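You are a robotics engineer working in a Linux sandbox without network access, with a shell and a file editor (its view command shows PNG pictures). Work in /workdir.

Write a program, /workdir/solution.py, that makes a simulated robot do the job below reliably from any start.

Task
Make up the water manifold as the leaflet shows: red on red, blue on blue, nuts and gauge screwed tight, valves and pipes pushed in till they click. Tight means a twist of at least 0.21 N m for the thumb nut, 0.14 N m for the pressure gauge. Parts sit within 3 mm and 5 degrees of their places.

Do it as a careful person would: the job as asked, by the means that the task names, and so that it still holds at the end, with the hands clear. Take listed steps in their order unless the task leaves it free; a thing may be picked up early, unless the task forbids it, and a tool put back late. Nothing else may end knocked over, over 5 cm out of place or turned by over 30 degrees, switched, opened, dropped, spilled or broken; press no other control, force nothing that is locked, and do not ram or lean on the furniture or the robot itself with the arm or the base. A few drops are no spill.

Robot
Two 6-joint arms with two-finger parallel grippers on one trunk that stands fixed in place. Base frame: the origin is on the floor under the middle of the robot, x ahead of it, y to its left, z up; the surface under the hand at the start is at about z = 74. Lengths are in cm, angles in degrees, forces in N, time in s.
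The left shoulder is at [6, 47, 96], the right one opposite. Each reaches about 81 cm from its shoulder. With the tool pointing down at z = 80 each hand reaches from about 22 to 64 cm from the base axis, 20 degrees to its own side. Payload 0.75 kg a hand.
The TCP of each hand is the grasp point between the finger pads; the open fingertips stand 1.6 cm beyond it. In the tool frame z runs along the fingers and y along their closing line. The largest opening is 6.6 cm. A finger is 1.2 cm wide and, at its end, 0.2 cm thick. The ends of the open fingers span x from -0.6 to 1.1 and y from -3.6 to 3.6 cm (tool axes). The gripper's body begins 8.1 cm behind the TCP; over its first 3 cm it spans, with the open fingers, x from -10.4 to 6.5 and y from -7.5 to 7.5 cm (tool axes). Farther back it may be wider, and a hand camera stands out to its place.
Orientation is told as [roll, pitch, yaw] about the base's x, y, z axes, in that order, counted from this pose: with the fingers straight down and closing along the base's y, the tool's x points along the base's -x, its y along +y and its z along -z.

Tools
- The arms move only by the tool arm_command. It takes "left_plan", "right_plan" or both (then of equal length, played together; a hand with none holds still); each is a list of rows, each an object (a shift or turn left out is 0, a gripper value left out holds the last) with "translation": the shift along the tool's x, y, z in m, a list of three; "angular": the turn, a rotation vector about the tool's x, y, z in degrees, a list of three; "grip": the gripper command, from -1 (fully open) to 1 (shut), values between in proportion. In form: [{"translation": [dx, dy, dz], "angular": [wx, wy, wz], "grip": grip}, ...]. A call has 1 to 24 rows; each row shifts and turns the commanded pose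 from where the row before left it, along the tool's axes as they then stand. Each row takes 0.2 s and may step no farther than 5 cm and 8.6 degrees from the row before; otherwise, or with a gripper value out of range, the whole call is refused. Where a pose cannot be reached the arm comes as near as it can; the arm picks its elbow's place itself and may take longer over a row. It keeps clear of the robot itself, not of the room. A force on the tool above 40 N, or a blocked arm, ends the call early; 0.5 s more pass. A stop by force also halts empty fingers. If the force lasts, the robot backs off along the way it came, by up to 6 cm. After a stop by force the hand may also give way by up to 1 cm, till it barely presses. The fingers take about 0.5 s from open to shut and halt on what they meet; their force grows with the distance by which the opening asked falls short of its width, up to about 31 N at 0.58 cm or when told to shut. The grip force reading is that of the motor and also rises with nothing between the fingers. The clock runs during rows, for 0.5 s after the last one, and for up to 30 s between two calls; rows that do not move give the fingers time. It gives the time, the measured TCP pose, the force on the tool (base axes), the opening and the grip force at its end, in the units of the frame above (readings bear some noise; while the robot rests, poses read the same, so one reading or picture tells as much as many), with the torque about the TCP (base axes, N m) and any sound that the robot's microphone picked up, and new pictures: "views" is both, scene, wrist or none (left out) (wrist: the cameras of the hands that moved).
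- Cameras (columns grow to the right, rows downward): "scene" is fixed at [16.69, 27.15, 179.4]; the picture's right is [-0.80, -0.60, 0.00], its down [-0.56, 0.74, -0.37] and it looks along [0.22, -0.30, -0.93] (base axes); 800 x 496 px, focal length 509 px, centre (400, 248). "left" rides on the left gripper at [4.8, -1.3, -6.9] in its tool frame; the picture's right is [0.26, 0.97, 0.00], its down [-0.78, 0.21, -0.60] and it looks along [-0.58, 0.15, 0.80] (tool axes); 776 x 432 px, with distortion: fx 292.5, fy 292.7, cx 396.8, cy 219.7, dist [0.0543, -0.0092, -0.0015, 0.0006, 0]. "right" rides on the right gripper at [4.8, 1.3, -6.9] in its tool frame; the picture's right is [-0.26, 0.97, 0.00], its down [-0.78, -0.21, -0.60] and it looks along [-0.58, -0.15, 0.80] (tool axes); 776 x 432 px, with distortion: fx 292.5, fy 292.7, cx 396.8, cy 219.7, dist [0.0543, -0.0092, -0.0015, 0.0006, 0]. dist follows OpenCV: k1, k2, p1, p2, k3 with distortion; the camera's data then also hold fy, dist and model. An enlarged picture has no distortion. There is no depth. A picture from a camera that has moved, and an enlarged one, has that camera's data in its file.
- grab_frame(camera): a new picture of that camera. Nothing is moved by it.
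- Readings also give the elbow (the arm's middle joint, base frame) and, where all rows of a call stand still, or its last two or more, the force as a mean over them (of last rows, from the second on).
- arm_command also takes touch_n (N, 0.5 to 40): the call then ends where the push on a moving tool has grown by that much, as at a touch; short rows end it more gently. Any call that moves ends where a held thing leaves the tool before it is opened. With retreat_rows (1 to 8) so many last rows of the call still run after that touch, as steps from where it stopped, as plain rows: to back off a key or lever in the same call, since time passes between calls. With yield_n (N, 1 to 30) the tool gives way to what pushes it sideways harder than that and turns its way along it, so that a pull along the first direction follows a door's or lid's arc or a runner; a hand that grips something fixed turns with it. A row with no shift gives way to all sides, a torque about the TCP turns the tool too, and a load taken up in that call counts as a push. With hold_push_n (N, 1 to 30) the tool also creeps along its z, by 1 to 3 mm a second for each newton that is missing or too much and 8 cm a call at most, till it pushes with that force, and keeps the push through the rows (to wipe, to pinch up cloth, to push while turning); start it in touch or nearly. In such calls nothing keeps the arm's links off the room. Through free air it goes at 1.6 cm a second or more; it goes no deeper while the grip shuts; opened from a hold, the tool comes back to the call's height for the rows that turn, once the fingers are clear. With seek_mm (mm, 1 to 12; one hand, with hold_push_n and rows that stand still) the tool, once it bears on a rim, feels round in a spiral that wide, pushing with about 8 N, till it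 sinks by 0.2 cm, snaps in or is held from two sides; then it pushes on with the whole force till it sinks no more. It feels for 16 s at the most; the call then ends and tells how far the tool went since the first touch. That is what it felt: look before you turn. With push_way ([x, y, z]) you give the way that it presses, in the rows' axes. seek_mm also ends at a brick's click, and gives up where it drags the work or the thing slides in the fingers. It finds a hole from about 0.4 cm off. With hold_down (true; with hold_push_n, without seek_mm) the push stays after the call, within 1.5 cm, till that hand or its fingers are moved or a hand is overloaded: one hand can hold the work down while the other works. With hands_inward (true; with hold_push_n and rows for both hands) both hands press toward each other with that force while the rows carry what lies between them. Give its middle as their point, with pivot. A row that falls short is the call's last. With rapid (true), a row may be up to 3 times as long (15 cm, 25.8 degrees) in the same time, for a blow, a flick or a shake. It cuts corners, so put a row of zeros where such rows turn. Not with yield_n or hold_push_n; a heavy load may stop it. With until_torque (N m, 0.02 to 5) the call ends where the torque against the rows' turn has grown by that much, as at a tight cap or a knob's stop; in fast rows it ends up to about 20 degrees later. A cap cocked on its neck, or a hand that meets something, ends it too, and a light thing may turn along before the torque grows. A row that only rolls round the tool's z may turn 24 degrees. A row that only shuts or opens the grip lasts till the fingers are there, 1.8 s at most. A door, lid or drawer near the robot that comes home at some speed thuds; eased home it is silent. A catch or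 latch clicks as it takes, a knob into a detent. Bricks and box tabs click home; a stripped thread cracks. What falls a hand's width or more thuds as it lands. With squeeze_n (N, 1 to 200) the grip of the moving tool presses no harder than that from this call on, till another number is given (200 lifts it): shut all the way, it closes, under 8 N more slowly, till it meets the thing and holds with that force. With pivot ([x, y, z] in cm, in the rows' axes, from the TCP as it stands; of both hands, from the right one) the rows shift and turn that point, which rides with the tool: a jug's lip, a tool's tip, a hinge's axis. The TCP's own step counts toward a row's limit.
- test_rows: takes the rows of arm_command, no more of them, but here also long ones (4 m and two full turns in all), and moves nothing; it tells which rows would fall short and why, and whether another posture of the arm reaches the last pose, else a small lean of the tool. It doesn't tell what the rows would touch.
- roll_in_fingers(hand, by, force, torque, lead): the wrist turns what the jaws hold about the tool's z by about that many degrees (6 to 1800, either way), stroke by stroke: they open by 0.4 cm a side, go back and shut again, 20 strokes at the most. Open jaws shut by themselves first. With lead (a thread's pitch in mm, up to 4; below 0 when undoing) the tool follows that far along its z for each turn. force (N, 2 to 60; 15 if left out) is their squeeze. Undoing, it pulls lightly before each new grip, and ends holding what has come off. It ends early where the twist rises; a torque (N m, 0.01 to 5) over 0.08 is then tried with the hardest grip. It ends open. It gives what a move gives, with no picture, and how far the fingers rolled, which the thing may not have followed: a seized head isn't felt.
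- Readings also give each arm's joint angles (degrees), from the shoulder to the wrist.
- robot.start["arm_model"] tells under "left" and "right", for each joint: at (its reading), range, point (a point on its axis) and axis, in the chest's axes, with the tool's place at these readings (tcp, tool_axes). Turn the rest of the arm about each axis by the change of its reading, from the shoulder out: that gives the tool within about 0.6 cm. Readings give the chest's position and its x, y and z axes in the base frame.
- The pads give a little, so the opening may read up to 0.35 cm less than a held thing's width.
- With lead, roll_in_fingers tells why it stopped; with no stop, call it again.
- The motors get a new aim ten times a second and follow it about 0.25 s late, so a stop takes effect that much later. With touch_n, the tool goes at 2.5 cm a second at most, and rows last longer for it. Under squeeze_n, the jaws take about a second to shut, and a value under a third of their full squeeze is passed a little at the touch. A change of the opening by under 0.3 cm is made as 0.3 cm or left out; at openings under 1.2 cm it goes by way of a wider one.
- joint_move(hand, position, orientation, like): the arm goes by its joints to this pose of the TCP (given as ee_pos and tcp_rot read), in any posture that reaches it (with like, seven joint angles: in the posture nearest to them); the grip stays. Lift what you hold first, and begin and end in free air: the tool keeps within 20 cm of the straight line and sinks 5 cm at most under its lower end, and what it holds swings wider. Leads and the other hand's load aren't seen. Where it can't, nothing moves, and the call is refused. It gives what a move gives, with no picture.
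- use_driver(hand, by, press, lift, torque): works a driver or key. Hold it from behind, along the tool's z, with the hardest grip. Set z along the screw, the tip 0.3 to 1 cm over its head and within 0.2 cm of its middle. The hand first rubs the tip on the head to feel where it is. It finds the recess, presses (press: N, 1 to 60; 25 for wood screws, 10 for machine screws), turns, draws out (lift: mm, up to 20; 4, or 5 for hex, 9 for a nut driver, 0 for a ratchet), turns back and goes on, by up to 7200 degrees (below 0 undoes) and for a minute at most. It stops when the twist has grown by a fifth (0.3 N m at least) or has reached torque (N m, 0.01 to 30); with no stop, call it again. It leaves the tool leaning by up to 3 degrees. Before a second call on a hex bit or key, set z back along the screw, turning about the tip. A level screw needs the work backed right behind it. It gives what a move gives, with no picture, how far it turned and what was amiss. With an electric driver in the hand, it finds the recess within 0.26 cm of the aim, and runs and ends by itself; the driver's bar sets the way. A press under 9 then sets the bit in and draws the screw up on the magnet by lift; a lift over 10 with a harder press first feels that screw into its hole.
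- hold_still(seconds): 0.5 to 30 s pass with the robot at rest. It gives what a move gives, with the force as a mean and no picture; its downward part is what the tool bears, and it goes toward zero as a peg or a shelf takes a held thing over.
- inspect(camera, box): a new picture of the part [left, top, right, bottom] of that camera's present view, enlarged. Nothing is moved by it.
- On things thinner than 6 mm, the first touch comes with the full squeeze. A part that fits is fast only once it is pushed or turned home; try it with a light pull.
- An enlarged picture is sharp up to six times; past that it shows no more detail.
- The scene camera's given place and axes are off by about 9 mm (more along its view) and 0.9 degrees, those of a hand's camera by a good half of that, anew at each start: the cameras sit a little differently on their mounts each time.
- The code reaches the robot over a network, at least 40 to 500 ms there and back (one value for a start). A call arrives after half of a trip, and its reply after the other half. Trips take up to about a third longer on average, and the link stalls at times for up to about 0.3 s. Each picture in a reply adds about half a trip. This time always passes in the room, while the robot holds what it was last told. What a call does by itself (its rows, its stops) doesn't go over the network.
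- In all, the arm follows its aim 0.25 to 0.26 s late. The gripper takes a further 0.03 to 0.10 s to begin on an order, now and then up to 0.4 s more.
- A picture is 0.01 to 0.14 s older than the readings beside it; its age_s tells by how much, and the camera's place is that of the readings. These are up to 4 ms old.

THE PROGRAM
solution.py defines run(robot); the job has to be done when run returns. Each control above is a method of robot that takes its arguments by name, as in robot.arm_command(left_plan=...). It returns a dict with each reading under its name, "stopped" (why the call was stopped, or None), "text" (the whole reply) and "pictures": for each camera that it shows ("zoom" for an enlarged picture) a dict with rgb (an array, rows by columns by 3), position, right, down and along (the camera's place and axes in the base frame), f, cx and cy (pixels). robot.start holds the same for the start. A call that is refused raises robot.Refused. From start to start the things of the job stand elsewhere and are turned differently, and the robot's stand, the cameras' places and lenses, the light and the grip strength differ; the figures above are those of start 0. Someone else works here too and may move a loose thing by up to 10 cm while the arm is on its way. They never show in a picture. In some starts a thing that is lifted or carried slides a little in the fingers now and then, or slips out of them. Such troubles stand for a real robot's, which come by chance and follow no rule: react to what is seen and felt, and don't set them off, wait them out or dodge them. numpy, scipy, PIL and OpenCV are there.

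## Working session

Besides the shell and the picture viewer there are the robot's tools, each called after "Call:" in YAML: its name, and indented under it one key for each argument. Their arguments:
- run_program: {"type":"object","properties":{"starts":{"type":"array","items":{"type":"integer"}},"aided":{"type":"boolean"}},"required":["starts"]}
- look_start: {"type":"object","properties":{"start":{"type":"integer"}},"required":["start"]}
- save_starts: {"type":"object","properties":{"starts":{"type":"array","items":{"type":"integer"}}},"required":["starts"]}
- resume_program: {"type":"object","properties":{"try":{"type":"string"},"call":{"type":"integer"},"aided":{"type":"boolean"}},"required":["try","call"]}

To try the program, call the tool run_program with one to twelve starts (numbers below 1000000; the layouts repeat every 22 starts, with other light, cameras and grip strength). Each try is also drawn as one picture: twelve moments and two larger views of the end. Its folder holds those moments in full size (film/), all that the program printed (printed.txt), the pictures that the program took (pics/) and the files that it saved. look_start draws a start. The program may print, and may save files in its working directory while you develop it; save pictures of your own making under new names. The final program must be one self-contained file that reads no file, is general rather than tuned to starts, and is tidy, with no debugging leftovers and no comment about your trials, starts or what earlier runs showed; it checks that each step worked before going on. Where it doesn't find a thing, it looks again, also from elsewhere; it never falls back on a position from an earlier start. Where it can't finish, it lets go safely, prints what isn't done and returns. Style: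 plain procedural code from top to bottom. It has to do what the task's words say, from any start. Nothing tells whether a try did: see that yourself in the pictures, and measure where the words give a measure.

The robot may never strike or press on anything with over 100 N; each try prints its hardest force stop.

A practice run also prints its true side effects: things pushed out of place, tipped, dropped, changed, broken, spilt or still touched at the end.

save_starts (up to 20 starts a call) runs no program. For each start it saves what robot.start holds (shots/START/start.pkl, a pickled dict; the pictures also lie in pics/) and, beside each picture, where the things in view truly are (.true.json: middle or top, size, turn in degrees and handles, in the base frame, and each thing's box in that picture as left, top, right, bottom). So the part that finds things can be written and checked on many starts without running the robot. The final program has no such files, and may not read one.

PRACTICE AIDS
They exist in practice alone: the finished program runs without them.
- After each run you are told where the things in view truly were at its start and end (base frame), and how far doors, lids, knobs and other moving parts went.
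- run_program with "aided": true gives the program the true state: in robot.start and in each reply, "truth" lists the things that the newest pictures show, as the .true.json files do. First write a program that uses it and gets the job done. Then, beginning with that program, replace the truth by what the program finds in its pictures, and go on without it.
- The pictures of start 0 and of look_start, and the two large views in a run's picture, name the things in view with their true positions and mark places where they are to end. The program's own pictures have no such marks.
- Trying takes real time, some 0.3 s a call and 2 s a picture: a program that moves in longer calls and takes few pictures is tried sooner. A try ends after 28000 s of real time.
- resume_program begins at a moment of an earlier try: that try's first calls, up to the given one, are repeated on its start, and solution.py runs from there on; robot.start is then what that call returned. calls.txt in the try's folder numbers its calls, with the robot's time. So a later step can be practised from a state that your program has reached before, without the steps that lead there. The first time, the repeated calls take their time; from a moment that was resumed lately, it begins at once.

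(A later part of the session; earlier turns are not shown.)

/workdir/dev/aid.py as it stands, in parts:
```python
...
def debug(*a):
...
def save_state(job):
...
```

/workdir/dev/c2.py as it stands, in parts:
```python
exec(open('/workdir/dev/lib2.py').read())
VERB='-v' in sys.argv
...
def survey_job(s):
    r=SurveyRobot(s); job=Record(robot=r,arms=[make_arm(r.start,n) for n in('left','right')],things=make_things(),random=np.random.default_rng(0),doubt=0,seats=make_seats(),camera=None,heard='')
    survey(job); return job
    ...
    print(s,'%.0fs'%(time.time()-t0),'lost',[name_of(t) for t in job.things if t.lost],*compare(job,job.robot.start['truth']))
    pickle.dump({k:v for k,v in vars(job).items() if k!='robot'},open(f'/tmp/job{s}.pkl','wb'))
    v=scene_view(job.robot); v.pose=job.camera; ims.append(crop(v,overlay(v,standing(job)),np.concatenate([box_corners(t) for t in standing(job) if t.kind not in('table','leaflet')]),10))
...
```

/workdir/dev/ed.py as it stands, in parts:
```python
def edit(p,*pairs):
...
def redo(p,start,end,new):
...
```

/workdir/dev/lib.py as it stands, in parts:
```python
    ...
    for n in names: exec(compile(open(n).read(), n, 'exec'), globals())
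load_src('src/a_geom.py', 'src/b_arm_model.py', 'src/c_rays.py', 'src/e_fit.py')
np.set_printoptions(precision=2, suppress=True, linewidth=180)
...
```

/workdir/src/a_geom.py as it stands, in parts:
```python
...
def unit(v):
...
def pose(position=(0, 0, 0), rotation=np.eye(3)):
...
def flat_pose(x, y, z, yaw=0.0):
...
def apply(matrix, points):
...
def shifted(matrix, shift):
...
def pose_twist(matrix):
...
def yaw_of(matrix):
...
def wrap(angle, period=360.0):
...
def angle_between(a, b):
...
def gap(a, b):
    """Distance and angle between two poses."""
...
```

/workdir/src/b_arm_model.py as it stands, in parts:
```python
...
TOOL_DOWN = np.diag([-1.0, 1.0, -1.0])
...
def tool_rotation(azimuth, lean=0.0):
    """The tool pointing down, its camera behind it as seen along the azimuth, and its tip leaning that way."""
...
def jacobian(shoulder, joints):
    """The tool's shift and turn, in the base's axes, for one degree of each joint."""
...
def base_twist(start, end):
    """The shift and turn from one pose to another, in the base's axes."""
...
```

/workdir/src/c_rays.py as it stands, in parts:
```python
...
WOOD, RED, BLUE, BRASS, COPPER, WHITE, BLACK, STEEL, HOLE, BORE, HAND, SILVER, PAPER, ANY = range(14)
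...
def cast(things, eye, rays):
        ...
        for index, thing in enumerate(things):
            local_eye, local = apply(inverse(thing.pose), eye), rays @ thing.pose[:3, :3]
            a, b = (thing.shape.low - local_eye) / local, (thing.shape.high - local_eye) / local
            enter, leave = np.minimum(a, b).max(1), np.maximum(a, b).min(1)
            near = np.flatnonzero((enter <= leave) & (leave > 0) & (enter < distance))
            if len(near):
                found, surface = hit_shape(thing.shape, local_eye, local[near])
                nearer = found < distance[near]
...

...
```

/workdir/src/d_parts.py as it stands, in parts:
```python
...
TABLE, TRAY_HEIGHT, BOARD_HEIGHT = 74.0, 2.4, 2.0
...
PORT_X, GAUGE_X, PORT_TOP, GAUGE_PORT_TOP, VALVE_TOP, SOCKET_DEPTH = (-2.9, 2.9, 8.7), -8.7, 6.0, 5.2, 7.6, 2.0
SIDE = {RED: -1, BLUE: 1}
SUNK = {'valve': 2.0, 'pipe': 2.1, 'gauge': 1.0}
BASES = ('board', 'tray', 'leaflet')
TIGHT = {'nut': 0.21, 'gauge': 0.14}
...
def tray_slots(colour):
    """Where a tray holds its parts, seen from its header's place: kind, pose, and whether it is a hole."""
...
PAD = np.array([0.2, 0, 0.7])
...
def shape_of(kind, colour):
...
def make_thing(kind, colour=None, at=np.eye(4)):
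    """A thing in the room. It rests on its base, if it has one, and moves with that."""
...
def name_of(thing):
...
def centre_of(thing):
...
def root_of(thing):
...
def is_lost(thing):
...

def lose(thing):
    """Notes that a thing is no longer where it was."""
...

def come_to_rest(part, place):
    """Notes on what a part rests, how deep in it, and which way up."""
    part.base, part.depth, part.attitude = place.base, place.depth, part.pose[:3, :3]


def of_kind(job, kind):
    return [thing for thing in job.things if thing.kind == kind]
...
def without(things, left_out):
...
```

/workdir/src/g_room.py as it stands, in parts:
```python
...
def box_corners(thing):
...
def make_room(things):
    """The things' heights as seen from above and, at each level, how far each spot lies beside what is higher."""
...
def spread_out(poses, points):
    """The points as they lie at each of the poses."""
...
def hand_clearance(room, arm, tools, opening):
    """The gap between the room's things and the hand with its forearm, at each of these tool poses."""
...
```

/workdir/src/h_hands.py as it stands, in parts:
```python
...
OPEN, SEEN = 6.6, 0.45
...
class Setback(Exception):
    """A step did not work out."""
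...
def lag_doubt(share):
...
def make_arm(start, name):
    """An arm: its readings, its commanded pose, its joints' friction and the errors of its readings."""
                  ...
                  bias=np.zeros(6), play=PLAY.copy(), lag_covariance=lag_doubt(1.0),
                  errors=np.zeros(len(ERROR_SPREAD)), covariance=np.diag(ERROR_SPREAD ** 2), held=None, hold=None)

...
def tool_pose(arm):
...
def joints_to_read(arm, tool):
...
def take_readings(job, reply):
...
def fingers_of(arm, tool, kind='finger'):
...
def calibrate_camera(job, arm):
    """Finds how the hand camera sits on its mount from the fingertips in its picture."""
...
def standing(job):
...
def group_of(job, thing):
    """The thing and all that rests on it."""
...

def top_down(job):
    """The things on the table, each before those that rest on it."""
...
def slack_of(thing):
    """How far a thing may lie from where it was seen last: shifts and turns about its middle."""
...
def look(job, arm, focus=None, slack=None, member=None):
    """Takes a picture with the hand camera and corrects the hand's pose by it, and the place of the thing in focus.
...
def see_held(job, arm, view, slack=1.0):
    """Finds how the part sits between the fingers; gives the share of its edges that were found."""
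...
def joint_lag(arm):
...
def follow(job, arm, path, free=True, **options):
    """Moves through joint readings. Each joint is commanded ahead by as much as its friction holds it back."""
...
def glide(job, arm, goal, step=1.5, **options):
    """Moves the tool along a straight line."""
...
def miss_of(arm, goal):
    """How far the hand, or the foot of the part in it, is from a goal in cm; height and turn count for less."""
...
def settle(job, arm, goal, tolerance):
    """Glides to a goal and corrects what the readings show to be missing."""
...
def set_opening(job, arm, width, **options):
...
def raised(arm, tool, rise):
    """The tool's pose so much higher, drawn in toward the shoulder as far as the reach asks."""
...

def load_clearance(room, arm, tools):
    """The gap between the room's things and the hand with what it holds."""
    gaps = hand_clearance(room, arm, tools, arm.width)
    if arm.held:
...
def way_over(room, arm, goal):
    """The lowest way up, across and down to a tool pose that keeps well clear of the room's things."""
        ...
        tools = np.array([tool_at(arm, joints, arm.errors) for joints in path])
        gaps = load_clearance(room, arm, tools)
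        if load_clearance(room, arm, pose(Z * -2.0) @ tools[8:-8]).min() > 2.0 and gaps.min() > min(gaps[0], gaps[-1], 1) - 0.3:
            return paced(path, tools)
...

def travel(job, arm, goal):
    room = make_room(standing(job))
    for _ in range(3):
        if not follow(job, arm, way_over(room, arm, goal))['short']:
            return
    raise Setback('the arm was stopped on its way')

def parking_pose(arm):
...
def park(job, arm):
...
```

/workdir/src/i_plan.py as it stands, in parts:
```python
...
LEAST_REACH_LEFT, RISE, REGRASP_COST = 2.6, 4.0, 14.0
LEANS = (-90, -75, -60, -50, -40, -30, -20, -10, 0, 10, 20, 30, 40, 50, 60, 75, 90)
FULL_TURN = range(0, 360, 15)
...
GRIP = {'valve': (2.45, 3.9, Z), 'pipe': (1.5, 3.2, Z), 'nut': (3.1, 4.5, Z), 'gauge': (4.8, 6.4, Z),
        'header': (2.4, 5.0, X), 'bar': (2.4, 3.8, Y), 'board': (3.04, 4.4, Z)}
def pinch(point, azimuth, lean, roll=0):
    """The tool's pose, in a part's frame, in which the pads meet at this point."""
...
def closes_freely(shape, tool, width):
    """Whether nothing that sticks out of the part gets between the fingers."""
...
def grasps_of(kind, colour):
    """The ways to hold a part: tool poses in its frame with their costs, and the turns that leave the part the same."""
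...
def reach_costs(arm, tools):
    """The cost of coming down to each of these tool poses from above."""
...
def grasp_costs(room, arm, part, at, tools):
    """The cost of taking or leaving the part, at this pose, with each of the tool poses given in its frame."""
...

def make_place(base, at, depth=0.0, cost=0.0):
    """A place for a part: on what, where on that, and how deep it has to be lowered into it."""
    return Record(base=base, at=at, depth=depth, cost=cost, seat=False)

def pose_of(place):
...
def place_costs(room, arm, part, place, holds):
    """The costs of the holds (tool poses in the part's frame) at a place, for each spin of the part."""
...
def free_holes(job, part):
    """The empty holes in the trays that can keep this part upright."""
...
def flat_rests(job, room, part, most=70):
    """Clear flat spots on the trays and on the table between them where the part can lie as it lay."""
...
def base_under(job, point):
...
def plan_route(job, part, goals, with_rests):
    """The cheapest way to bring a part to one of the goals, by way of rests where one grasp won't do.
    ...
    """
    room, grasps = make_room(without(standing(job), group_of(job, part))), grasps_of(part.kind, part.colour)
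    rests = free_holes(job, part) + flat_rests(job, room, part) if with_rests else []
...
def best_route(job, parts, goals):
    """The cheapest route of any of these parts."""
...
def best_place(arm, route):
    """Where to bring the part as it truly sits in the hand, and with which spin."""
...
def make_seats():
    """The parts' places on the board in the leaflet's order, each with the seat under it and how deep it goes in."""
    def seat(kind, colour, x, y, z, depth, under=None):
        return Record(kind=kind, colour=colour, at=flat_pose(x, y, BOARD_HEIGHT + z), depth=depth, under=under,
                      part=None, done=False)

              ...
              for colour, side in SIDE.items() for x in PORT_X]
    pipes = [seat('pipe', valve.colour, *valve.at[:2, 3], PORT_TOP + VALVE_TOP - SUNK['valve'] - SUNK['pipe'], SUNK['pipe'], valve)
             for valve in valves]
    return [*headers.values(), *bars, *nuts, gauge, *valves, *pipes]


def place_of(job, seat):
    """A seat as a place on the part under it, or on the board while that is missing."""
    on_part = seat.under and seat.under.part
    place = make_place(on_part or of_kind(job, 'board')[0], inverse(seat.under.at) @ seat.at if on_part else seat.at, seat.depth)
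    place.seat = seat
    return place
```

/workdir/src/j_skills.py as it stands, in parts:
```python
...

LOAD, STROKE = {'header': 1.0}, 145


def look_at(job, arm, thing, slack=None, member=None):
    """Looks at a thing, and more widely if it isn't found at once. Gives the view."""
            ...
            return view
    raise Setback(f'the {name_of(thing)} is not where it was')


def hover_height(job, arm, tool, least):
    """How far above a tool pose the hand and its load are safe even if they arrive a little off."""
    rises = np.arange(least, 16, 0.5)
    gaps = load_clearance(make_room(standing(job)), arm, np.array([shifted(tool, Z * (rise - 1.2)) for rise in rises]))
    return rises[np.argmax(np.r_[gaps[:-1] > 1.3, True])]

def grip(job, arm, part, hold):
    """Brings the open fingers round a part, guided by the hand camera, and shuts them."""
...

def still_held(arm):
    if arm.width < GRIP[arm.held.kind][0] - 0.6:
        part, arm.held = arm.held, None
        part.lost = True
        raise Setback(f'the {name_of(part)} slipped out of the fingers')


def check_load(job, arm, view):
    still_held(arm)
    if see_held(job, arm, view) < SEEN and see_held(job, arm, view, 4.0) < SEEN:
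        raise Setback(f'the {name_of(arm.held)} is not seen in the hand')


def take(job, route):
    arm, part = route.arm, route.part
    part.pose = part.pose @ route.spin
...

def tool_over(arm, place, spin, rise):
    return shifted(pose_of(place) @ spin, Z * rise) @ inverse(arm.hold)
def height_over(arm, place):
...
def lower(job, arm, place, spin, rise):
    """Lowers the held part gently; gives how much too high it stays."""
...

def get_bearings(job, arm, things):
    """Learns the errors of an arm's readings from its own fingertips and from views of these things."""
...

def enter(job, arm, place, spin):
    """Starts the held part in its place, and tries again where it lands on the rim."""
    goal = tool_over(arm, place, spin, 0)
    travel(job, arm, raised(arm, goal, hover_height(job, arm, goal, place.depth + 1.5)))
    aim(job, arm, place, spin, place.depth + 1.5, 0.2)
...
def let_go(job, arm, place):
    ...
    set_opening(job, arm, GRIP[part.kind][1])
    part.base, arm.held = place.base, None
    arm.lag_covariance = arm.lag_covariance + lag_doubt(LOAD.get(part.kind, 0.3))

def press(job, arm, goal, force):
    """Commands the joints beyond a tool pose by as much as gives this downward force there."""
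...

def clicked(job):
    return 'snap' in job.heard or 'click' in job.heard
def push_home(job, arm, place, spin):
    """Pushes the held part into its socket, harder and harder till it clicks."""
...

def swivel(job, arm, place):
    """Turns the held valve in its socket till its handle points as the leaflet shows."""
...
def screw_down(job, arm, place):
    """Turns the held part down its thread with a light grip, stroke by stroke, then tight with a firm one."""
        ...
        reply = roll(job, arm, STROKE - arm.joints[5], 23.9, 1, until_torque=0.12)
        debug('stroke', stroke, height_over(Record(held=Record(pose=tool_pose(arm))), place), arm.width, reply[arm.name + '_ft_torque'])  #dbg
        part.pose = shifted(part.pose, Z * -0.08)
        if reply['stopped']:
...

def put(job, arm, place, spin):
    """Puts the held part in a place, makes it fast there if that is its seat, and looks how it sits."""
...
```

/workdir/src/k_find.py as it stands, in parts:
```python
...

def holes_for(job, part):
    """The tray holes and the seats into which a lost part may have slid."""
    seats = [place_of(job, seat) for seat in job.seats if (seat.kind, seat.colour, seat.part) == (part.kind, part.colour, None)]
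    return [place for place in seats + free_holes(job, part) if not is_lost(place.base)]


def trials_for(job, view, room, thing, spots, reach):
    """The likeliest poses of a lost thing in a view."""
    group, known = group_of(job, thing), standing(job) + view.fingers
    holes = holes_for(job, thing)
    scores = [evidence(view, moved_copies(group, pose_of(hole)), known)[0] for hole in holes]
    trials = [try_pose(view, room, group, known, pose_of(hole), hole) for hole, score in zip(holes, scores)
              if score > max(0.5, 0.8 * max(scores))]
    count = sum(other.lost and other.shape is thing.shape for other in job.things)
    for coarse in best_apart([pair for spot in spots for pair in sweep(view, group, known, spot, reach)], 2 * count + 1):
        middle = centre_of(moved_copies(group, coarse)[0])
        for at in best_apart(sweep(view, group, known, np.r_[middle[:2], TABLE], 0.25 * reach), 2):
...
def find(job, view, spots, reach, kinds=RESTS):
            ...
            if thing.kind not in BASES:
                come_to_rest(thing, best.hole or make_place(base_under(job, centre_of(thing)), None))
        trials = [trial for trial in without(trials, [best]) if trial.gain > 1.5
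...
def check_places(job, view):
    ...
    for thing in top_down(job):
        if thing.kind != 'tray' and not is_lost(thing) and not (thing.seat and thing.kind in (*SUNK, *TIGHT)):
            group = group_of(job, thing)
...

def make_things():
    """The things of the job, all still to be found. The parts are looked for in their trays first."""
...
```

```bash
cd /workdir && python3 - <<'E'
import sys; sys.path.insert(0,'dev')
from ed import *
# faster ray casting
edit('src/c_rays.py',"""            local_eye, local = apply(inverse(thing.pose), eye), rays @ thing.pose[:3, :3]
            a, b = (thing.shape.low - local_eye) / local, (thing.shape.high - local_eye) / local
            enter, leave = np.minimum(a, b).max(1), np.maximum(a, b).min(1)
""","""            local_eye, local = apply(inverse(thing.pose), eye), thing.pose[:3, :3].T @ rays.T
            a, b = (thing.shape.low - local_eye)[:, None] / local, (thing.shape.high - local_eye)[:, None] / local
            enter, leave = np.minimum(a, b).max(0), np.maximum(a, b).min(0)
""","local_eye, local[near])","local_eye, local.T[near])")
redo('src/d_parts.py',"def lose(","def of_kind",'''def lift_off(thing):
    """Notes that a thing no longer rests where it did."""
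    if thing.seat:
        thing.seat.part, thing.seat.fast, thing.seat.done = None, False, False
    thing.base, thing.seat = None, None


def lose(thing):
    lift_off(thing)
    thing.lost = True


def come_to_rest(part, place):
    """Notes on what a part rests, how deep in it, and which way up."""
    part.base, part.depth, part.attitude, part.seat = place.base, place.depth, part.pose[:3, :3], place.seat
    if place.seat:
        place.seat.part = part


''')
p='src/i_plan.py'
edit(p,"""def make_place(base, at, depth=0.0, cost=0.0):""","""def make_place(base, at, depth=0.0, cost=0.0, seat=None):""",
"cost=cost, seat=False)","cost=cost, seat=seat)",
"part=None, done=False)","part=None, fast=False, done=False)",
"""    pipes = [seat('pipe', valve.colour, *valve.at[:2, 3], PORT_TOP + VALVE_TOP - SUNK['valve'] - SUNK['pipe'], SUNK['pipe'], valve)
             for valve in valves]
""","""    pipes = [seat('pipe', valve.colour, *valve.at[:2, 3], PORT_TOP + VALVE_TOP - SUNK['valve'] - 2.3, 2.3, valve) for valve in valves]
""")
redo(p,"def place_of",None,'''def place_of(job, seat):
    """A seat as a place on the part under it, or on the board."""
    if seat.under:
        return make_place(seat.under.part, inverse(seat.under.at) @ seat.at, seat.depth, seat=seat)
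    return make_place(of_kind(job, 'board')[0], seat.at, seat.depth, seat=seat)


def open_seats(job):
    """The unfinished seats of the leaflet's current step."""
    unfinished = [seat for seat in job.seats if not seat.done]
    return [seat for seat in unfinished if seat.kind == unfinished[0].kind]


def parts_for(job, seat):
    """The parts that could go in a seat."""
    return [part for part in standing(job) if (part.kind, part.colour) == (seat.kind, seat.colour) and part.seat is None]


''')
p='src/j_skills.py'
edit(p,"""    raise Setback(f'the {name_of(thing)} is not where it was')
""","""    if thing.kind not in BASES and not (thing.seat and (thing.seat.fast or thing.seat.done)):
        lose(thing)
    raise Setback(f'the {name_of(thing)} is not where it was')
""")
redo(p,"def grip(","def tool_over",'''def approach(job, route):
    """Brings the open hand over a part and looks where that truly lies; tells whether the grasp is still clear."""
    arm, part, hold = route.arm, route.part, route.hold
    part.pose = part.pose @ route.spin
    for other in without(job.arms, [arm]):
        park(job, other)
    rise = hover_height(job, arm, part.pose @ hold, 2.0, GRIP[part.kind][1])
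    travel(job, arm, raised(arm, part.pose @ hold, rise))
    set_opening(job, arm, GRIP[part.kind][1])
    for _ in range(4):
        look_at(job, arm, part)
        above = raised(arm, part.pose @ hold, rise)
        far = miss_of(arm, above) > 0.6
        settle(job, arm, above, 0.15)
        if not far:
            break
    return np.isfinite(grasp_costs(room_without(job, part), arm, part, part.pose, hold[None])[0])


def grip(job, route):
    """Lowers the open fingers round a part, guided by the hand camera, and shuts them."""
    arm, part, hold = route.arm, route.part, route.hold
    if (tool_pose(arm) - part.pose @ hold)[2, 3] > RISE + 0.3:
        settle(job, arm, shifted(part.pose @ hold, Z * RISE), 0.2)
    glide(job, arm, shifted(part.pose @ hold, Z * 0.3), step=0.8)
    look_at(job, arm, part)
    settle(job, arm, part.pose @ hold, 0.12)
    if miss_of(arm, part.pose @ hold) > 0.45:
        raise Setback(f'the fingers did not get round the {name_of(part)}')
    set_opening(job, arm, 0, squeeze_n=200)
    debug('gripped', arm.width, base_twist(part.pose @ hold, tool_pose(arm)))  #dbg
    if abs(arm.width + 0.05 - GRIP[part.kind][0]) > 0.4:
        raise Setback(f'the fingers missed the {name_of(part)}')
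    arm.hold = inverse(tool_pose(arm)) @ part.pose
    arm.hold[1, 3] -= apply(arm.hold @ hold, PAD)[1]


def reach_for(job, parts, goals):
    """Plans how to bring one of the parts to one of the goals, and grips that part. Gives the route."""
    for _ in range(3):
        route = best_route(job, parts, goals)
        say('route', name_of(route.part), route.arm.name, route.cost, route.part.pose[:3, 3], 'lean', angle_between((route.part.pose @ route.spin @ route.hold)[:3, 2], -Z))  #dbg
        if approach(job, route):
            break
    grip(job, route)
    route.arm.held = route.part
    return route


def check_load(job, arm, view):
    still_held(arm)
    if see_held(job, arm, view) < SEEN and see_held(job, arm, view, 4.0) < SEEN:
        raise Setback(f'the {name_of(arm.held)} is not seen in the hand')


def lift(job, arm):
    """Lifts the gripped part out of its place and looks how it sits in the hand."""
    above = shifted(tool_pose(arm), Z * (arm.held.depth + 1.8))
    lift_off(arm.held)
    arm.lag_covariance = arm.lag_covariance + lag_doubt(LOAD.get(arm.held.kind, 0.3))
    glide(job, arm, above, step=0.8)
    settle(job, arm, above, 0.4)
    check_load(job, arm, look(job, arm)[0])


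''')
edit(p,'''def hover_height(job, arm, tool, least):''','''def hover_height(job, arm, tool, least, opening):''',
"np.array([shifted(tool, Z * (rise - 1.2)) for rise in rises]))","np.array([shifted(tool, Z * (rise - 1.2)) for rise in rises]), opening)",
"place.depth + 1.5)))","place.depth + 1.5, arm.width)))",
"""    part.base, arm.held = place.base, None
""","""    come_to_rest(part, place)
    arm.held = None
""")
redo(p,"def clicked","def swivel",'''def push_home(job, arm, goal):
    """Pushes down at a tool pose, harder and harder till there is a click."""
    for force in (3, 9, 15, 21, 27, 32):
        reply = press(job, arm, goal, force)
        debug('press', force, base_twist(goal, tool_pose(arm)), joint_lag(arm) - arm.bias, reply[arm.name + '_force'], arm.width)  #dbg
        clicked = 'snap' in job.heard or 'click' in job.heard
        if clicked or reply['short']:
            break
    press(job, arm, tool_pose(arm), 0)
    return clicked


def push_on_top(job, arm, part):
    """Pushes a part home with the shut fingertips on its top, where the pads have slid along it."""
    def tips_over(rise):
        return pose(part.pose[:3, 3] + Z * (part.shape.high[2] + rise), rotation) @ pose(-FINGERTIP)

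    rotation = tool_pose(arm)[:3, :3]
    glide(job, arm, shifted(tool_pose(arm), Z * (tips_over(2.0) - tool_pose(arm))[2, 3]), step=0.8)
    set_opening(job, arm, 0)
    for rise in (2.0, 0.8):
        settle(job, arm, tips_over(rise), 0.12)
        look_at(job, arm, part, FIRM_SLACK)
    settle(job, arm, tips_over(0.6), 0.1)
    glide(job, arm, tips_over(-1.0 * (part.kind == 'valve')), step=0.4, free=False)
    return push_home(job, arm, shifted(tips_over(0), Z * (tool_pose(arm) - tips_over(0))[2, 3]))


''')
edit(p,"LOAD, STROKE = {'header': 1.0}, 145\n","LOAD, STROKE = {'header': 1.0}, 145\nFINGERTIP, FIRM_SLACK = np.array([0.33, 0, 1.6]), np.array([0.08, 0.08, 0.2, 0.6, 0.6, 0])\n",
"""        debug('stroke', stroke, height_over(Record(held=Record(pose=tool_pose(arm))), place), arm.width, reply[arm.name + '_ft_torque'])  #dbg
""","""        debug('stroke', stroke, (tool_pose(arm) - pose_of(place))[2, 3] - height, arm.width, reply[arm.name + '_ft_torque'])  #dbg
""")
redo(p,"def put(",None,'''def make_fast(job, arm, place, spin):
    """Screws or pushes the held part home in its seat, and lets go."""
    part, seat = arm.held, place.seat
    if part.kind in TIGHT:
        seat.fast = screw_down(job, arm, place)
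        return
    seat.fast = seat.fast or push_home(job, arm, tool_over(arm, place, spin, 0))
    if part.kind == 'valve':
        swivel(job, arm, place)
    let_go(job, arm, place)
    seat.fast = seat.fast or push_on_top(job, arm, part)


def finish(job, arm, place, spin):
    """Brings home a held part that has entered its place, lets go and looks how it sits."""
    part, seat = arm.held, place.seat
    fastened = seat and part.kind in (*TIGHT, *SUNK)
    come_to_rest(part, place)
    if fastened:
        make_fast(job, arm, place, spin)
    else:
        lower(job, arm, place, spin, -0.5)
        let_go(job, arm, place)
    glide(job, arm, shifted(tool_pose(arm), Z * 3), step=0.8)
    if not seat:
        look_at(job, arm, part)
        say('rested', name_of(part), pose_twist(inverse(pose_of(place) @ spin) @ part.pose))  #dbg
        return
    part.pose = pose_of(place) @ spin
    look_at(job, arm, part, np.r_[FIRM_SLACK[:5], slack_of(part)[5]])
    error = np.abs(pose_twist(inverse(pose_of(place) @ spin) @ part.pose))
    say('put', name_of(part), seat.fast, pose_twist(inverse(pose_of(place) @ spin) @ part.pose))  #dbg
    if (fastened and not seat.fast) or error[:3].max() > 0.4 or error[3:].max() > 3.5:
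        raise Setback(f'the {name_of(part)} is not home')
    part.pose[2, 3], seat.done = pose_of(place)[2, 3], True


def put(job, arm, place, spin):
    job.heard = ''
    enter(job, arm, place, spin)
    save_state(job)  #dbg
    finish(job, arm, place, spin)


def carry(job, parts, goals):
    """Brings one of the parts to one of the goals, by way of rests where one grasp won't do."""
    for _ in range(5):
        route = reach_for(job, parts, goals)
        lift(job, route.arm)
        place, spin = best_place(route.arm, route)
        put(job, route.arm, place, spin)
        if any(place is goal for goal in goals):
            return
        parts = [route.part]
    raise Setback(f'the {name_of(parts[0])} did not get to its place')


def fill(job, seat):
    """Fills a seat, or finishes the part that is already in it."""
    place = place_of(job, seat)
    if seat.part and seat.kind in (*TIGHT, *SUNK):
        arm = reach_for(job, [seat.part], [place]).arm
        job.heard, spins = '', grasps_of(seat.kind, seat.colour).spins
        finish(job, arm, place, min(spins, key=lambda spin: gap(pose_of(place) @ spin, seat.part.pose)[1]))
        return
    parts = [seat.part] if seat.part else parts_for(job, seat)
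    if not parts:
        raise Setback(f'no {name_of(seat)} is found')
    carry(job, parts, [place])


''')
p='src/h_hands.py'
edit(p,'''def load_clearance(room, arm, tools):''','''def load_clearance(room, arm, tools, opening):''',"gaps = hand_clearance(room, arm, tools, arm.width)","gaps = hand_clearance(room, arm, tools, opening)",
"gaps = load_clearance(room, arm, tools)","gaps = load_clearance(room, arm, tools, arm.width)",
"pose(Z * -2.0) @ tools[8:-8]).min()","pose(Z * -2.0) @ tools[8:-8], arm.width).min()",
'''def travel(job, arm, goal):
    room = make_room(standing(job))
    for _ in range(3):
        if not follow(job, arm, way_over(room, arm, goal))['short']:
            return
''','''def still_held(arm):
    if arm.held and arm.width < GRIP[arm.held.kind][0] - 0.6:
        part, arm.held = arm.held, None
        lose(part)
        raise Setback(f'the {name_of(part)} slipped out of the fingers')


def travel(job, arm, goal):
    room = make_room(standing(job))
    for _ in range(3):
        reply = follow(job, arm, way_over(room, arm, goal))
        still_held(arm)
        if not reply['short']:
            return
''','''def top_down(job):''','''def room_without(job, thing):
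    return make_room(without(standing(job), group_of(job, thing)))


def top_down(job):''')
edit('src/i_plan.py',"make_room(without(standing(job), group_of(job, part))), grasps_of","room_without(job, part), grasps_of")
p='src/k_find.py'
redo(p,"def holes_for","def trials_for",'''def holes_for(job, part):
    """The tray holes and the seats into which a lost part may have slid."""
    seats = [seat for seat in open_seats(job) if (seat.kind, seat.colour, seat.part) == (part.kind, part.colour, None)]
    return [place for place in [place_of(job, seat) for seat in seats] + free_holes(job, part) if not is_lost(place.base)]


def place_under(job, part):
    """The hole or seat in which a part stands, or else the open ground."""
    for place in holes_for(job, part):
        offset = (part.pose - pose_of(place))[:3, 3]
        if part.pose[2, 2] > 0.95 and norm(offset[:2]) < 0.7 and offset[2] < place.depth + 0.3:
            return place
    return make_place(base_under(job, centre_of(part)), None)


''')
edit(p,"best.hole or make_place(base_under(job, centre_of(thing)), None))","place_under(job, thing))",
"not (thing.seat and thing.kind in (*SUNK, *TIGHT))","not (thing.seat and thing.seat.fast)")
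redo(p,"def make_things",None,'''def search_with_hands(job, kind):
    """Looks for lost parts of a kind with the hand cameras, from several places, till one is found."""
    lost = [thing for thing in of_kind(job, kind) if thing.lost]
    for arm in job.arms:
        for spot in grid_over(front_line(job) + np.array([6, 28]), arm.side * np.array([0, 22, 44]), TABLE):
            if all(thing.lost for thing in lost):
                travel(job, arm, viewing_pose(arm, spot))
                view = balanced(look(job, arm)[0], fingers_of(arm, tool_pose(arm)))
                find(job, view, spot + grid_over((-9, 0, 9), (-9, 0, 9), 0), 5.5, (kind,))
        park(job, arm)


def make_things():
    """The things of the job, all still to be found. The parts are looked for in their trays first."""
    table, board, leaflet = (make_thing(kind, None, pose(Z * TABLE)) for kind in ('table', 'board', 'leaflet'))
    things = [table, board, leaflet]
    for colour in SIDE:
        tray = make_thing('tray', colour, table.pose)
        things.append(tray)
        for kind, slot, hole in tray_slots(colour):
            things.append(make_thing(kind, colour if kind in ('header', 'valve', 'pipe') else None, tray.pose @ slot))
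            come_to_rest(things[-1], make_place(tray, slot, SUNK[kind] if hole else 0.0))
    for thing in things:
        thing.lost = thing.kind in BASES
    return things


''')
p='src/j_skills.py'
redo(p,"def get_bearings","def enter",'''def viewing_pose(arm, point):
    """A tool pose from which the hand camera looks down on a point."""
    way = (point - arm.shoulder) * (1, 1, 0)
    spot = arm.shoulder + unit(way) * np.clip(norm(way) - 14, 25, 50)
    return pose(spot, tool_rotation(np.degrees(np.arctan2(way[1], way[0]))))


def get_bearings(job, arm):
    """Learns the errors of an arm's readings from its own fingertips and from views of its tray and the board."""
    for width in (3.0, OPEN):
        set_opening(job, arm, width)
        calibrate_camera(job, arm)
    for thing in (min(of_kind(job, 'tray'), key=lambda tray: norm(centre_of(tray) - arm.shoulder)), of_kind(job, 'board')[0]):
        travel(job, arm, viewing_pose(arm, centre_of(thing)))
        if look(job, arm)[1] < SEEN:
            raise Setback(f'the {arm.name} hand camera does not see the {name_of(thing)}')
    park(job, arm)
    arm.has_bearings = True


''')
edit('src/h_hands.py',"held=None, hold=None)","held=None, hold=None,\n                  has_bearings=False)")
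E
cat > src/l_board.py <<'E'
# ---------------------------------------------------------------- sliding the board into reach

def gap_between_trays(job):
    """The y of the middle of the gap between the trays, and half its width."""
    walls = [apply(tray.pose, (0, SIDE[tray.colour] * 20.2, 0))[1] for tray in of_kind(job, 'tray')]
    return np.mean(walls), np.ptp(walls) / 2


def seat_costs(job, seat, board_poses):
    """How awkward it is to fill a seat, for each of these poses of the board."""
    grasps, part, costs = grasps_of(seat.kind, seat.colour), make_thing(seat.kind, seat.colour), []
    for arm in job.arms:
        picks = [grasp_costs(None, arm, other, other.pose, grasps.spins[:, None] @ grasps.tools).min(0) for other in parts_for(job, seat)]
        fetching = np.min(picks + [np.full(len(grasps.costs), REGRASP_COST)], 0) + grasps.costs
        places = [make_place(Record(pose=at), seat.at, seat=seat) for at in board_poses]
        costs.append([(place_costs(None, arm, part, place, grasps.tools) + fetching).min() for place in places])
    return np.minimum(np.min(costs, 0), 200)


def best_board_pose(job, board):
    """Where the board should lie, crosswise between the trays, for the arms to reach all its seats well."""
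    middle, half = gap_between_trays(job)
    spots = grid_over(front_line(job) + np.array([9.5, 13]), middle + max(half - 19, 0) * np.array([-1, 0, 1]), TABLE)
    poses = [board.pose] + [flat_pose(*spot, yaw) for spot in spots for yaw in (-90, 90)]
    costs = sum(seat_costs(job, seat, poses) for seat in job.seats)
    debug('board costs', costs)  #dbg
    return poses[np.argmin(costs + [0, *(8 + gap(board.pose, at)[1] / 10 for at in poses[1:])])]


def board_path(job, board, goal):
    """Poses that bring the board to a goal, clear of the trays: forward, round and into place."""
    middle, half = gap_between_trays(job)
    start, end = (np.r_[at[:2, 3], yaw_of(at)] for at in (board.pose, goal))
    end[2] = start[2] + wrap(end[2] - start[2])
    turning = [np.r_[front_line(job) + 13, start[1:]], np.r_[front_line(job) + 13, end[1:]]]
    stations = [start, *turning * bool(abs(end[2] - start[2]) > 25), end]
    x, y, yaw = np.concatenate([np.linspace(a, b, int(np.abs((b - a) / (1.5, 1.5, 4)).max()) + 2)[1:]
                                for a, b in zip(stations, stations[1:])]).T
    spare = np.maximum(half - 16.5 * np.abs(np.sin(np.radians(yaw))) - 10 * np.abs(np.cos(np.radians(yaw))) - 2, 0)
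    return np.array([flat_pose(*row) for row in zip(x, np.clip(y, middle - spare, middle + spare), [TABLE] * len(x), yaw)])


def in_the_way(job, board, goal):
    """The loose parts that the board would run into."""
    path = board_path(job, board, goal)
    return [thing for thing in standing(job) if thing.kind in RESTS and root_of(thing).kind != 'tray'
            and (np.abs(spread_out(inverse(path), box_corners(thing)))[..., :2] < board.shape.high[:2] + 2.5).all(-1).any()]


def board_grasp(job, board, path):
    """The arm and the hold on a pocket that bring the board farthest along its path."""
    room, grasps = room_without(job, board), grasps_of('board', None)
    costs = np.array([[grasp_costs(room, arm, board, at, grasps.tools) for arm in job.arms] for at in [board.pose, *path]])
    reached = np.logical_and.accumulate(np.isfinite(costs))
    totals = np.where(reached, costs, 40).mean(0) + grasps.costs + np.where(reached[:3].all(0), 0, np.inf)
    totals += job.doubt * job.random.random(totals.shape)
    if not np.isfinite(totals.min()):
        raise Setback('no hold on the board was found')
    arm, grasp = np.unravel_index(totals.argmin(), totals.shape)
    say('board grasp', job.arms[arm].name, grasps.tools[grasp][:3, 3], totals.min(), reached[:, arm, grasp].sum(), len(path))  #dbg
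    return Record(part=board, arm=job.arms[arm], hold=grasps.tools[grasp], spin=np.eye(4), room=room)


def flattened(at):
    return flat_pose(*at[:2, 3], 0, yaw_of(at))


def lies_at(board, goal):
    distance, angle = gap(board.pose, goal)
    return distance < 1.5 and angle < 5


def drag_board(job, route, goal):
    """Slides the gripped board along its path, a stretch and a look at a time, as far as the arm reaches."""
    arm, board = route.arm, route.part
    for _ in range(14):
        slip = flattened(inverse(board.pose) @ tool_pose(arm) @ inverse(route.hold))
        hold, path = slip @ route.hold, board_path(job, board, goal)[:7]
        path = path[np.logical_and.accumulate([np.isfinite(grasp_costs(route.room, arm, board, at, route.hold[None])[0]) for at in path])]
        debug('drag', board.pose[:2, 3], yaw_of(board.pose), 'slip', base_twist(route.hold, hold), len(path), arm.width)  #dbg
        if lies_at(board, goal) or not len(path) or max(np.divide(gap(hold, route.hold), (0.9, 12))) > 1:
            return
        trailing = base_twist(arm.read, arm.command) - jacobian(arm.shoulder, arm.joints) @ arm.bias
        ahead = np.r_[0.7 * np.clip(trailing[:2], -3, 3), 0] * (len(path) < 4)
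        reply = follow(job, arm, [joints_to_read(arm, shifted(at @ hold, ahead)) for at in path], free=False)
        debug('  dragged', base_twist(path[-1] @ hold, tool_pose(arm)), joint_lag(arm) - arm.bias, reply[arm.name + '_force'])  #dbg
        board.pose = shifted(flattened(tool_pose(arm) @ inverse(hold)), Z * TABLE)
        look_at(job, arm, board, (0.4, 0.4, 0, 0, 0, 2.5))
        if reply['short']:
            return


def place_board(job):
    """Slides the empty board to where the arms reach it well, after stowing the loose parts that are in its way."""
    board = of_kind(job, 'board')[0]
    goal = best_board_pose(job, board)
    say('board', board.pose[:2, 3], yaw_of(board.pose), 'to', goal[:2, 3], yaw_of(goal))  #dbg
    for _ in range(12):
        if lies_at(board, goal):
            break
        loose = in_the_way(job, board, goal)
        if loose:
            stow(job, loose)
            continue
        route = board_grasp(job, board, board_path(job, board, goal))
        approach(job, route)
        grip(job, route)
        drag_board(job, route, goal)
        open_and_rise(job, route.arm)
        look_at(job, route.arm, board)
    job.board_placed = True


def stow(job, parts):
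    """Moves the part that is easiest to move into a hole of a tray, or on top of one."""
    options = []
    for part in parts:
        places = free_holes(job, part) or [place for place in flat_rests(job, room_without(job, part), part) if place.base.kind == 'tray']
        for place in places:
            place.cost += 6 * (part.colour not in (None, place.base.colour))
        options.append((plan_route(job, part, places, True).cost, part, places))
    _, part, places = min(options, key=lambda option: option[0])
    carry(job, [part], places)


E
cat > src/m_main.py <<'E'
# ---------------------------------------------------------------- the job

MOST_SETBACKS_IN_A_ROW, MOST_SETBACKS = 9, 40


def open_and_rise(job, arm):
    """Takes the load off the hand, opens it a little and lifts it clear."""
    follow(job, arm, [arm.joints], free=False)
    set_opening(job, arm, min(arm.width + 1.4, OPEN) if arm.width > 1 else 0)
    glide(job, arm, raised(arm, tool_pose(arm), 4), step=0.8)


def put_aside(job, arm):
    """Puts the held part in a free hole or, failing that, down on clear ground."""
    part = arm.held
    glide(job, arm, raised(arm, tool_pose(arm), 3), step=0.8)
    set_opening(job, arm, 0, squeeze_n=200)
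    still_held(arm)
    room, part.attitude = make_room(standing(job)), part.pose[:3, :3]
    holes = free_holes(job, part) * (job.doubt < 4)
    places = holes + flat_rests(job, room, part)
    place, spin = best_place(arm, Record(room=room, places=places, left=np.array([place.cost for place in places])))
    if place.depth:
        put(job, arm, place, spin)
        return
    travel(job, arm, raised(arm, tool_over(arm, place, spin, 0), 2))
    lower(job, arm, place, spin, -0.5)
    let_go(job, arm, place)


def clear_hands(job):
    """Empties both hands safely and parks them out of the scene camera's way."""
    for arm in job.arms:
        if arm.held and arm.held.base is None and job.doubt < 10:
            put_aside(job, arm)
        if gap(tool_pose(arm), parking_pose(arm))[0] > 6:
            arm.held = None
            open_and_rise(job, arm)
            park(job, arm)


def start_job(robot):
    job = Record(robot=robot, arms=[make_arm(robot.start, name) for name in ('left', 'right')], things=make_things(),
                 seats=make_seats(), random=np.random.default_rng(0), doubt=0, camera=None, heard='', board_placed=False)
    for arm in job.arms:
        arm.command = parking_pose(arm)
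        angles = Rotation.from_matrix(arm.command[:3, :3] @ TOOL_DOWN).as_euler('xyz', True)
        take_readings(job, robot.joint_move(hand=arm.name, position=arm.command[:3, 3].tolist(), orientation=angles.tolist()))
    return job


def work(job):
    """Looks at the whole table, then goes on with the leaflet's steps till all are done or one goes wrong."""
    clear_hands(job)
    survey(job)
    say('survey; lost', [name_of(thing) for thing in job.things if thing.lost])  #dbg
    if of_kind(job, 'board')[0].lost:
        raise Setback('the board is not seen')
    for arm in job.arms:
        if not arm.has_bearings:
            get_bearings(job, arm)
    for kind in RESTS:
        if any(thing.lost for thing in of_kind(job, kind)) and (not job.board_placed or kind == open_seats(job)[0].kind):
            search_with_hands(job, kind)
    if not job.board_placed:
        save_state(job)  #dbg
        place_board(job)
    while open_seats(job):
        save_state(job)  #dbg
        board = of_kind(job, 'board')[0]
        seats = sorted(open_seats(job), key=lambda seat: -min(norm((board.pose @ seat.at)[:3, 3] - arm.shoulder) for arm in job.arms))
        begun = [seat for seat in seats if seat.part]
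        fill(job, (begun + seats)[job.doubt // 4 % len(seats)])
        job.doubt = 0


def run(robot):
    job = start_job(robot)
    for _ in range(MOST_SETBACKS):
        try:
            finished = not open_seats(job)
            work(job)
            if finished and not open_seats(job):
                break
        except (Setback, robot.Refused) as setback:
            say('SETBACK', setback)  #dbg
            job.doubt += 2
            if job.doubt >= 2 * MOST_SETBACKS_IN_A_ROW:
                break
    try:
        job.doubt = 6
        clear_hands(job)
    except (Setback, robot.Refused) as setback:
        print(f'The hands could not be cleared: {setback}')
    missing = [name_of(seat) for seat in job.seats if not seat.done]
    print('Not done: ' + ', '.join(missing) if missing else 'The manifold is made up.')
E
cat > dev/t1.py <<'E'
exec(open('/workdir/dev/lib2.py').read())
if '-v' not in sys.argv: debug=lambda *a:None
say=lambda *a:print(*map(fmt,a))
def load_job(s):
    job=Record(**pickle.load(open(f'/tmp/job{s}.pkl','rb')),robot=None)
    for t in job.things: t.shape=shape_of(t.kind,t.colour)
    return job
LINE=[]
def carry(job,parts,goals):
    for hop in range(5):
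        route=best_route(job,parts,goals); arm,part=route.arm,route.part
        l0=angle_between((part.pose@route.spin@route.hold)[:3,2],-Z)
        lift_off(part); arm.held,arm.hold=part,inverse(route.hold)
        place,spin=best_place(arm,route); part.pose=pose_of(place)@spin; come_to_rest(part,place); arm.held=None
        LINE.append(f"{name_of(part).replace('red ','r').replace('blue ','b')[:2]}{arm.name[0].upper()}{route.cost:.0f}({l0:.0f},{angle_between((part.pose@route.hold)[:3,2],-Z):.0f})"+('' if place.seat else '>hole' if place.depth else '>flat'))
        if place.seat: place.seat.done=True
        if any(place is g for g in goals): return
        parts=[part]
for s in [int(a) for a in sys.argv[1:] if a!='-v']:
    job=load_job(s); board=of_kind(job,'board')[0]; t0=time.time(); LINE.clear()
    goal=best_board_pose(job,board); print('==',s,board.pose[:2,3],round(yaw_of(board.pose)),'->',goal[:2,3],round(yaw_of(goal)),'gap',np.array(gap_between_trays(job)),'front %.1f'%front_line(job))
    try:
        for _ in range(12):
            if lies_at(board,goal): break
            loose=in_the_way(job,board,goal)
            if loose: stow(job,loose); continue
            path=board_path(job,board,goal); r=board_grasp(job,board,path)
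            for at in path:
                if not np.isfinite(grasp_costs(r.room,r.arm,board,at,r.hold[None])[0]): break
                board.pose=at
        while open_seats(job):
            seats = sorted(open_seats(job), key=lambda seat: -min(norm((board.pose @ seat.at)[:3, 3] - arm.shoulder) for arm in job.arms))
            fill(job,seats[0])
    except Setback as e: LINE.append('!!! '+str(e))
    print(' '.join(LINE),'%.0fs'%(time.time()-t0))
E
sed -i "s/camera=None,heard='')/camera=None,heard='',board_placed=False)/" dev/c2.py
(python3 dev/c2.py 23 24 25 26 27 | cut -c1-150; python3 dev/t1.py 23 24 25 26 27) > /tmp/o1 2>&1 & (python3 dev/c2.py 28 29 30 31 32| cut -c1-150; python3 dev/t1.py 28 29 30 31 32) > /tmp/o2 2>&1; wait; cat /tmp/o1 /tmp/o2
```

```text
23 46s lost [] shift [ 1.19 -1.42] scale 1.001 yaw 0.5 med 0.06 []
24 25s lost [] shift [ 0.39 -0.14] scale 1.000 yaw 0.0 med 0.12 []
25 28s lost [] shift [0.8 0.2] scale 0.999 yaw -0.4 med 0.12 []
26 26s lost [] shift [ 0.44 -1.16] scale 0.998 yaw -0.3 med 0.14 []
27 26s lost [] shift [0.03 2.16] scale 0.999 yaw 1.1 med 0.14 []
== 23 [42.63  9.98] -1 -> [38.22  6.56] 90 gap [ 7.6  20.03] front 28.7
rvL39(19,75)>hole !!! no way to carry the red valve was found 22s
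== 24 [50.91  1.46] -95 -> [37.85 -0.06] -90 gap [ 1.89 20.95] front 28.4
!!! no way to carry the red valve was found 2s
== 25 [47.72 15.23] -91 -> [36.58 13.38] -90 gap [14.97 20.59] front 27.1
!!! no way to carry the blue valve was found 2s
== 26 [44.28 18.83] 13 -> [37.53 16.29] 90 gap [17.35 20.07] front 28.0
board grasp left [-12.8   5.5   3.9] 1.01 27 26
bvL7(33,40)>hole rhL1(0,0) bhR27(0,0)>flat bhR11(31,31) baL3(20,20) !!! no way to carry the bar was found 4s
== 27 [49.41 -4.73] -85 -> [37.71 -3.36] -90 gap [-5.79 21.43] front 28.2
!!! no way to carry the red valve was found 2s
28 27s lost [] shift [ 0.62 -0.18] scale 0.999 yaw 0.1 med 0.11 []
29 26s lost [] shift [ 1.1  -1.05] scale 0.999 yaw 0.4 med 0.13 []
30 19s lost [] shift [0.28 0.67] scale 1.000 yaw 0.8 med 0.10 []
31 37s lost [] shift [-0.48 -0.07] scale 1.001 yaw 0.7 med 0.07 []
32 34s lost [] shift [0.17 0.26] scale 0.997 yaw -0.1 med 0.10 []
== 28 [49.23  8.4 ] -163 -> [42.55  8.45] -90 gap [11.19 21.74] front 33.0
!!! no way to carry the red valve was found 5s
== 29 [46.37 -0.33] -91 -> [36.14 -0.39] -90 gap [ 2.66 22.06] front 26.6
!!! no way to carry the blue valve was found 3s
== 30 [42.76  5.87] 89 -> [37.1   3.27] 90 gap [ 5.46 21.18] front 27.6
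board grasp left [12.8 -5.5  3.9] 1.00 5 4
rhL1(10,10) bhR1(10,10) baR3(10,10) baL3(10,10) nuR6(0,0) nuL3(0,0) gaR38(20,20)>flat gaR1(0,0) rvL3(20,20) rvL2(10,10) bvR2(10,10) rvL2(1,0) bvR3(20,20) bvR21(1,0)>hole bvR5(30,30) rpL3(20,20) rpL3(10,10) bpR2(10,10) rpL2(10,10) bpR3(20,20) bpR9(50,50) 11s
== 31 [48.27  4.27] -90 -> [37.09  4.58] -90 gap [ 6.62 21.04] front 27.6
!!! no way to carry the red valve was found 4s
== 32 [47.76 -4.23] -90 -> [37.3  -1.83] -90 gap [-3.52 20.69] front 27.8
!!! no way to carry the red valve was found 4s
```

```bash
cd /workdir && ls src && cat > /tmp/d.py <<'E'
import sys; sys.argv=['x']
exec(open('/workdir/dev/t1.py').read())
g=grasps_of('valve',RED)
ways=[(z,az,lean) for z in (5.9,6.8) for az in FULL_TURN for lean in LEANS if closes_freely(shape_of('valve',RED),pinch((0,0,z),az,lean,0),2.55)]
W=np.array(ways); print(len(W),len(g.tools))
for z in (5.9,6.8):
    print('z',z)
    for az in range(0,181,15): print(az,[int(l) for zz,a,l in ways if zz==z and a==az])
for s in (24,27,29,31):
    job=load_job(s)
    for v in of_kind(job,'valve'):
        if v.base.kind=='tray': continue
        room=room_without(job,v); print(s,name_of(v),centre_of(v),'axis',v.pose[:3,2],'up in part',v.pose[2,:3])
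        for arm in job.arms:
            c=grasp_costs(room,arm,v,v.pose,g.tools); r=reach_costs(arm,v.pose@g.tools)
            h=np.min([place_costs(room,arm,v,p,g.tools)[0] for p in free_holes(job,v)],0)
            print('  ',arm.name,'reach',np.isfinite(r).sum(),'pick',np.isfinite(c).sum(),'leans',sorted(set(W[np.isfinite(c),2].tolist())),'hole leans',sorted(set(W[np.isfinite(h),2].tolist())))
E
python3 /tmp/d.py
```

```text
a_geom.py
b_arm_model.py
c_rays.py
d_parts.py
e_fit.py
g_room.py
h_hands.py
i_plan.py
j_skills.py
k_find.py
l_board.py
m_main.py
390 390
z 5.9
0 []
15 []
30 []
45 []
60 [-90, -75, -60, -40, -30, -20, -10, 0, 10, 20, 30]
75 [-90, -75, -60, -50, -40, -30, -20, -10, 0, 10, 20, 30, 40, 50, 60, 75, 90]
90 [-90, -75, -60, -50, -40, -30, -20, -10, 0, 10, 20, 30, 40, 50, 60, 75, 90]
105 [-90, -75, -60, -50, -40, -30, -20, -10, 0, 10, 20, 30, 40, 50, 60, 75, 90]
120 [-90, -75, -60, -40, -30, -20, -10, 0, 10, 20, 30]
135 []
150 []
165 []
180 []
z 6.8
0 []
15 [-75]
30 [-90, -75]
45 [-90, -75, -60, -50, -40, -30, -20, 10, 20, 30, 40, 50, 60]
60 [-90, -75, -60, -50, -40, -30, -20, -10, 0, 10, 20, 30, 40, 50, 60]
75 [-90, -75, -60, -50, -40, -30, -20, -10, 0, 10, 20, 30, 40, 50, 60, 75, 90]
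90 [-90, -75, -60, -50, -40, -30, -20, -10, 0, 10, 20, 30, 40, 50, 60, 75, 90]
105 [-90, -75, -60, -50, -40, -30, -20, -10, 0, 10, 20, 30, 40, 50, 60, 75, 90]
120 [-90, -75, -60, -50, -40, -30, -20, -10, 0, 10, 20, 30, 40, 50, 60]
135 [-90, -75, -60, -50, -40, -30, -20, 10, 20, 30, 40, 50, 60]
150 [-90, -75]
165 [-75]
180 []
24 red valve [32.29 19.46 75.32] axis [ 0.95 -0.32 -0.04] up in part [ 1.    0.09 -0.04]
   left reach 29 pick 0 leans [] hole leans [-60.0, -50.0, -40.0, -30.0, -20.0, -10.0, 0.0, 10.0, 20.0, 30.0, 40.0, 50.0, 60.0, 75.0, 90.0]
   right reach 0 pick 0 leans [] hole leans []
27 red valve [31.15 11.04 75.24] axis [-0.93  0.37 -0.02] up in part [ 1.    0.02 -0.02]
   left reach 184 pick 0 leans [] hole leans [-50.0, -40.0, -30.0, -20.0, -10.0, 0.0, 10.0, 20.0, 30.0, 40.0, 50.0]
   right reach 8 pick 0 leans [] hole leans []
29 blue valve [ 30.03 -14.61  75.27] axis [-1.    0.07  0.02] up in part [ 0.95 -0.31  0.02]
   left reach 26 pick 0 leans [] hole leans []
   right reach 179 pick 0 leans [] hole leans [-50.0, -40.0, -30.0, -20.0, -10.0, 0.0, 10.0, 20.0, 30.0, 40.0, 50.0, 60.0]
31 red valve [33.27 22.32 75.24] axis [-1.    0.07 -0.01] up in part [ 0.99  0.17 -0.01]
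   left reach 180 pick 0 leans [] hole leans [-60.0, -50.0, -40.0, -30.0, -20.0, -10.0, 0.0, 10.0, 20.0, 30.0, 40.0, 50.0, 60.0, 75.0, 90.0]
   right reach 0 pick 0 leans [] hole leans [-60.0, -50.0, -40.0, -30.0, -20.0, -10.0, 0.0, 10.0, 20.0, 30.0, 40.0, 50.0, 60.0]
31 blue valve [32.39 -7.7  75.19] axis [-0.99 -0.15 -0.01] up in part [ 0.97  0.26 -0.01]
   left reach 52 pick 0 leans [] hole leans [-60.0, -50.0, -40.0, -30.0, -20.0, -10.0, 0.0, 10.0, 20.0, 30.0, 40.0, 50.0, 60.0, 75.0]
   right reach 153 pick 0 leans [] hole leans [-60.0, -50.0, -40.0, -30.0, -20.0, -10.0, 0.0, 10.0, 20.0, 30.0, 40.0, 50.0, 60.0]
```

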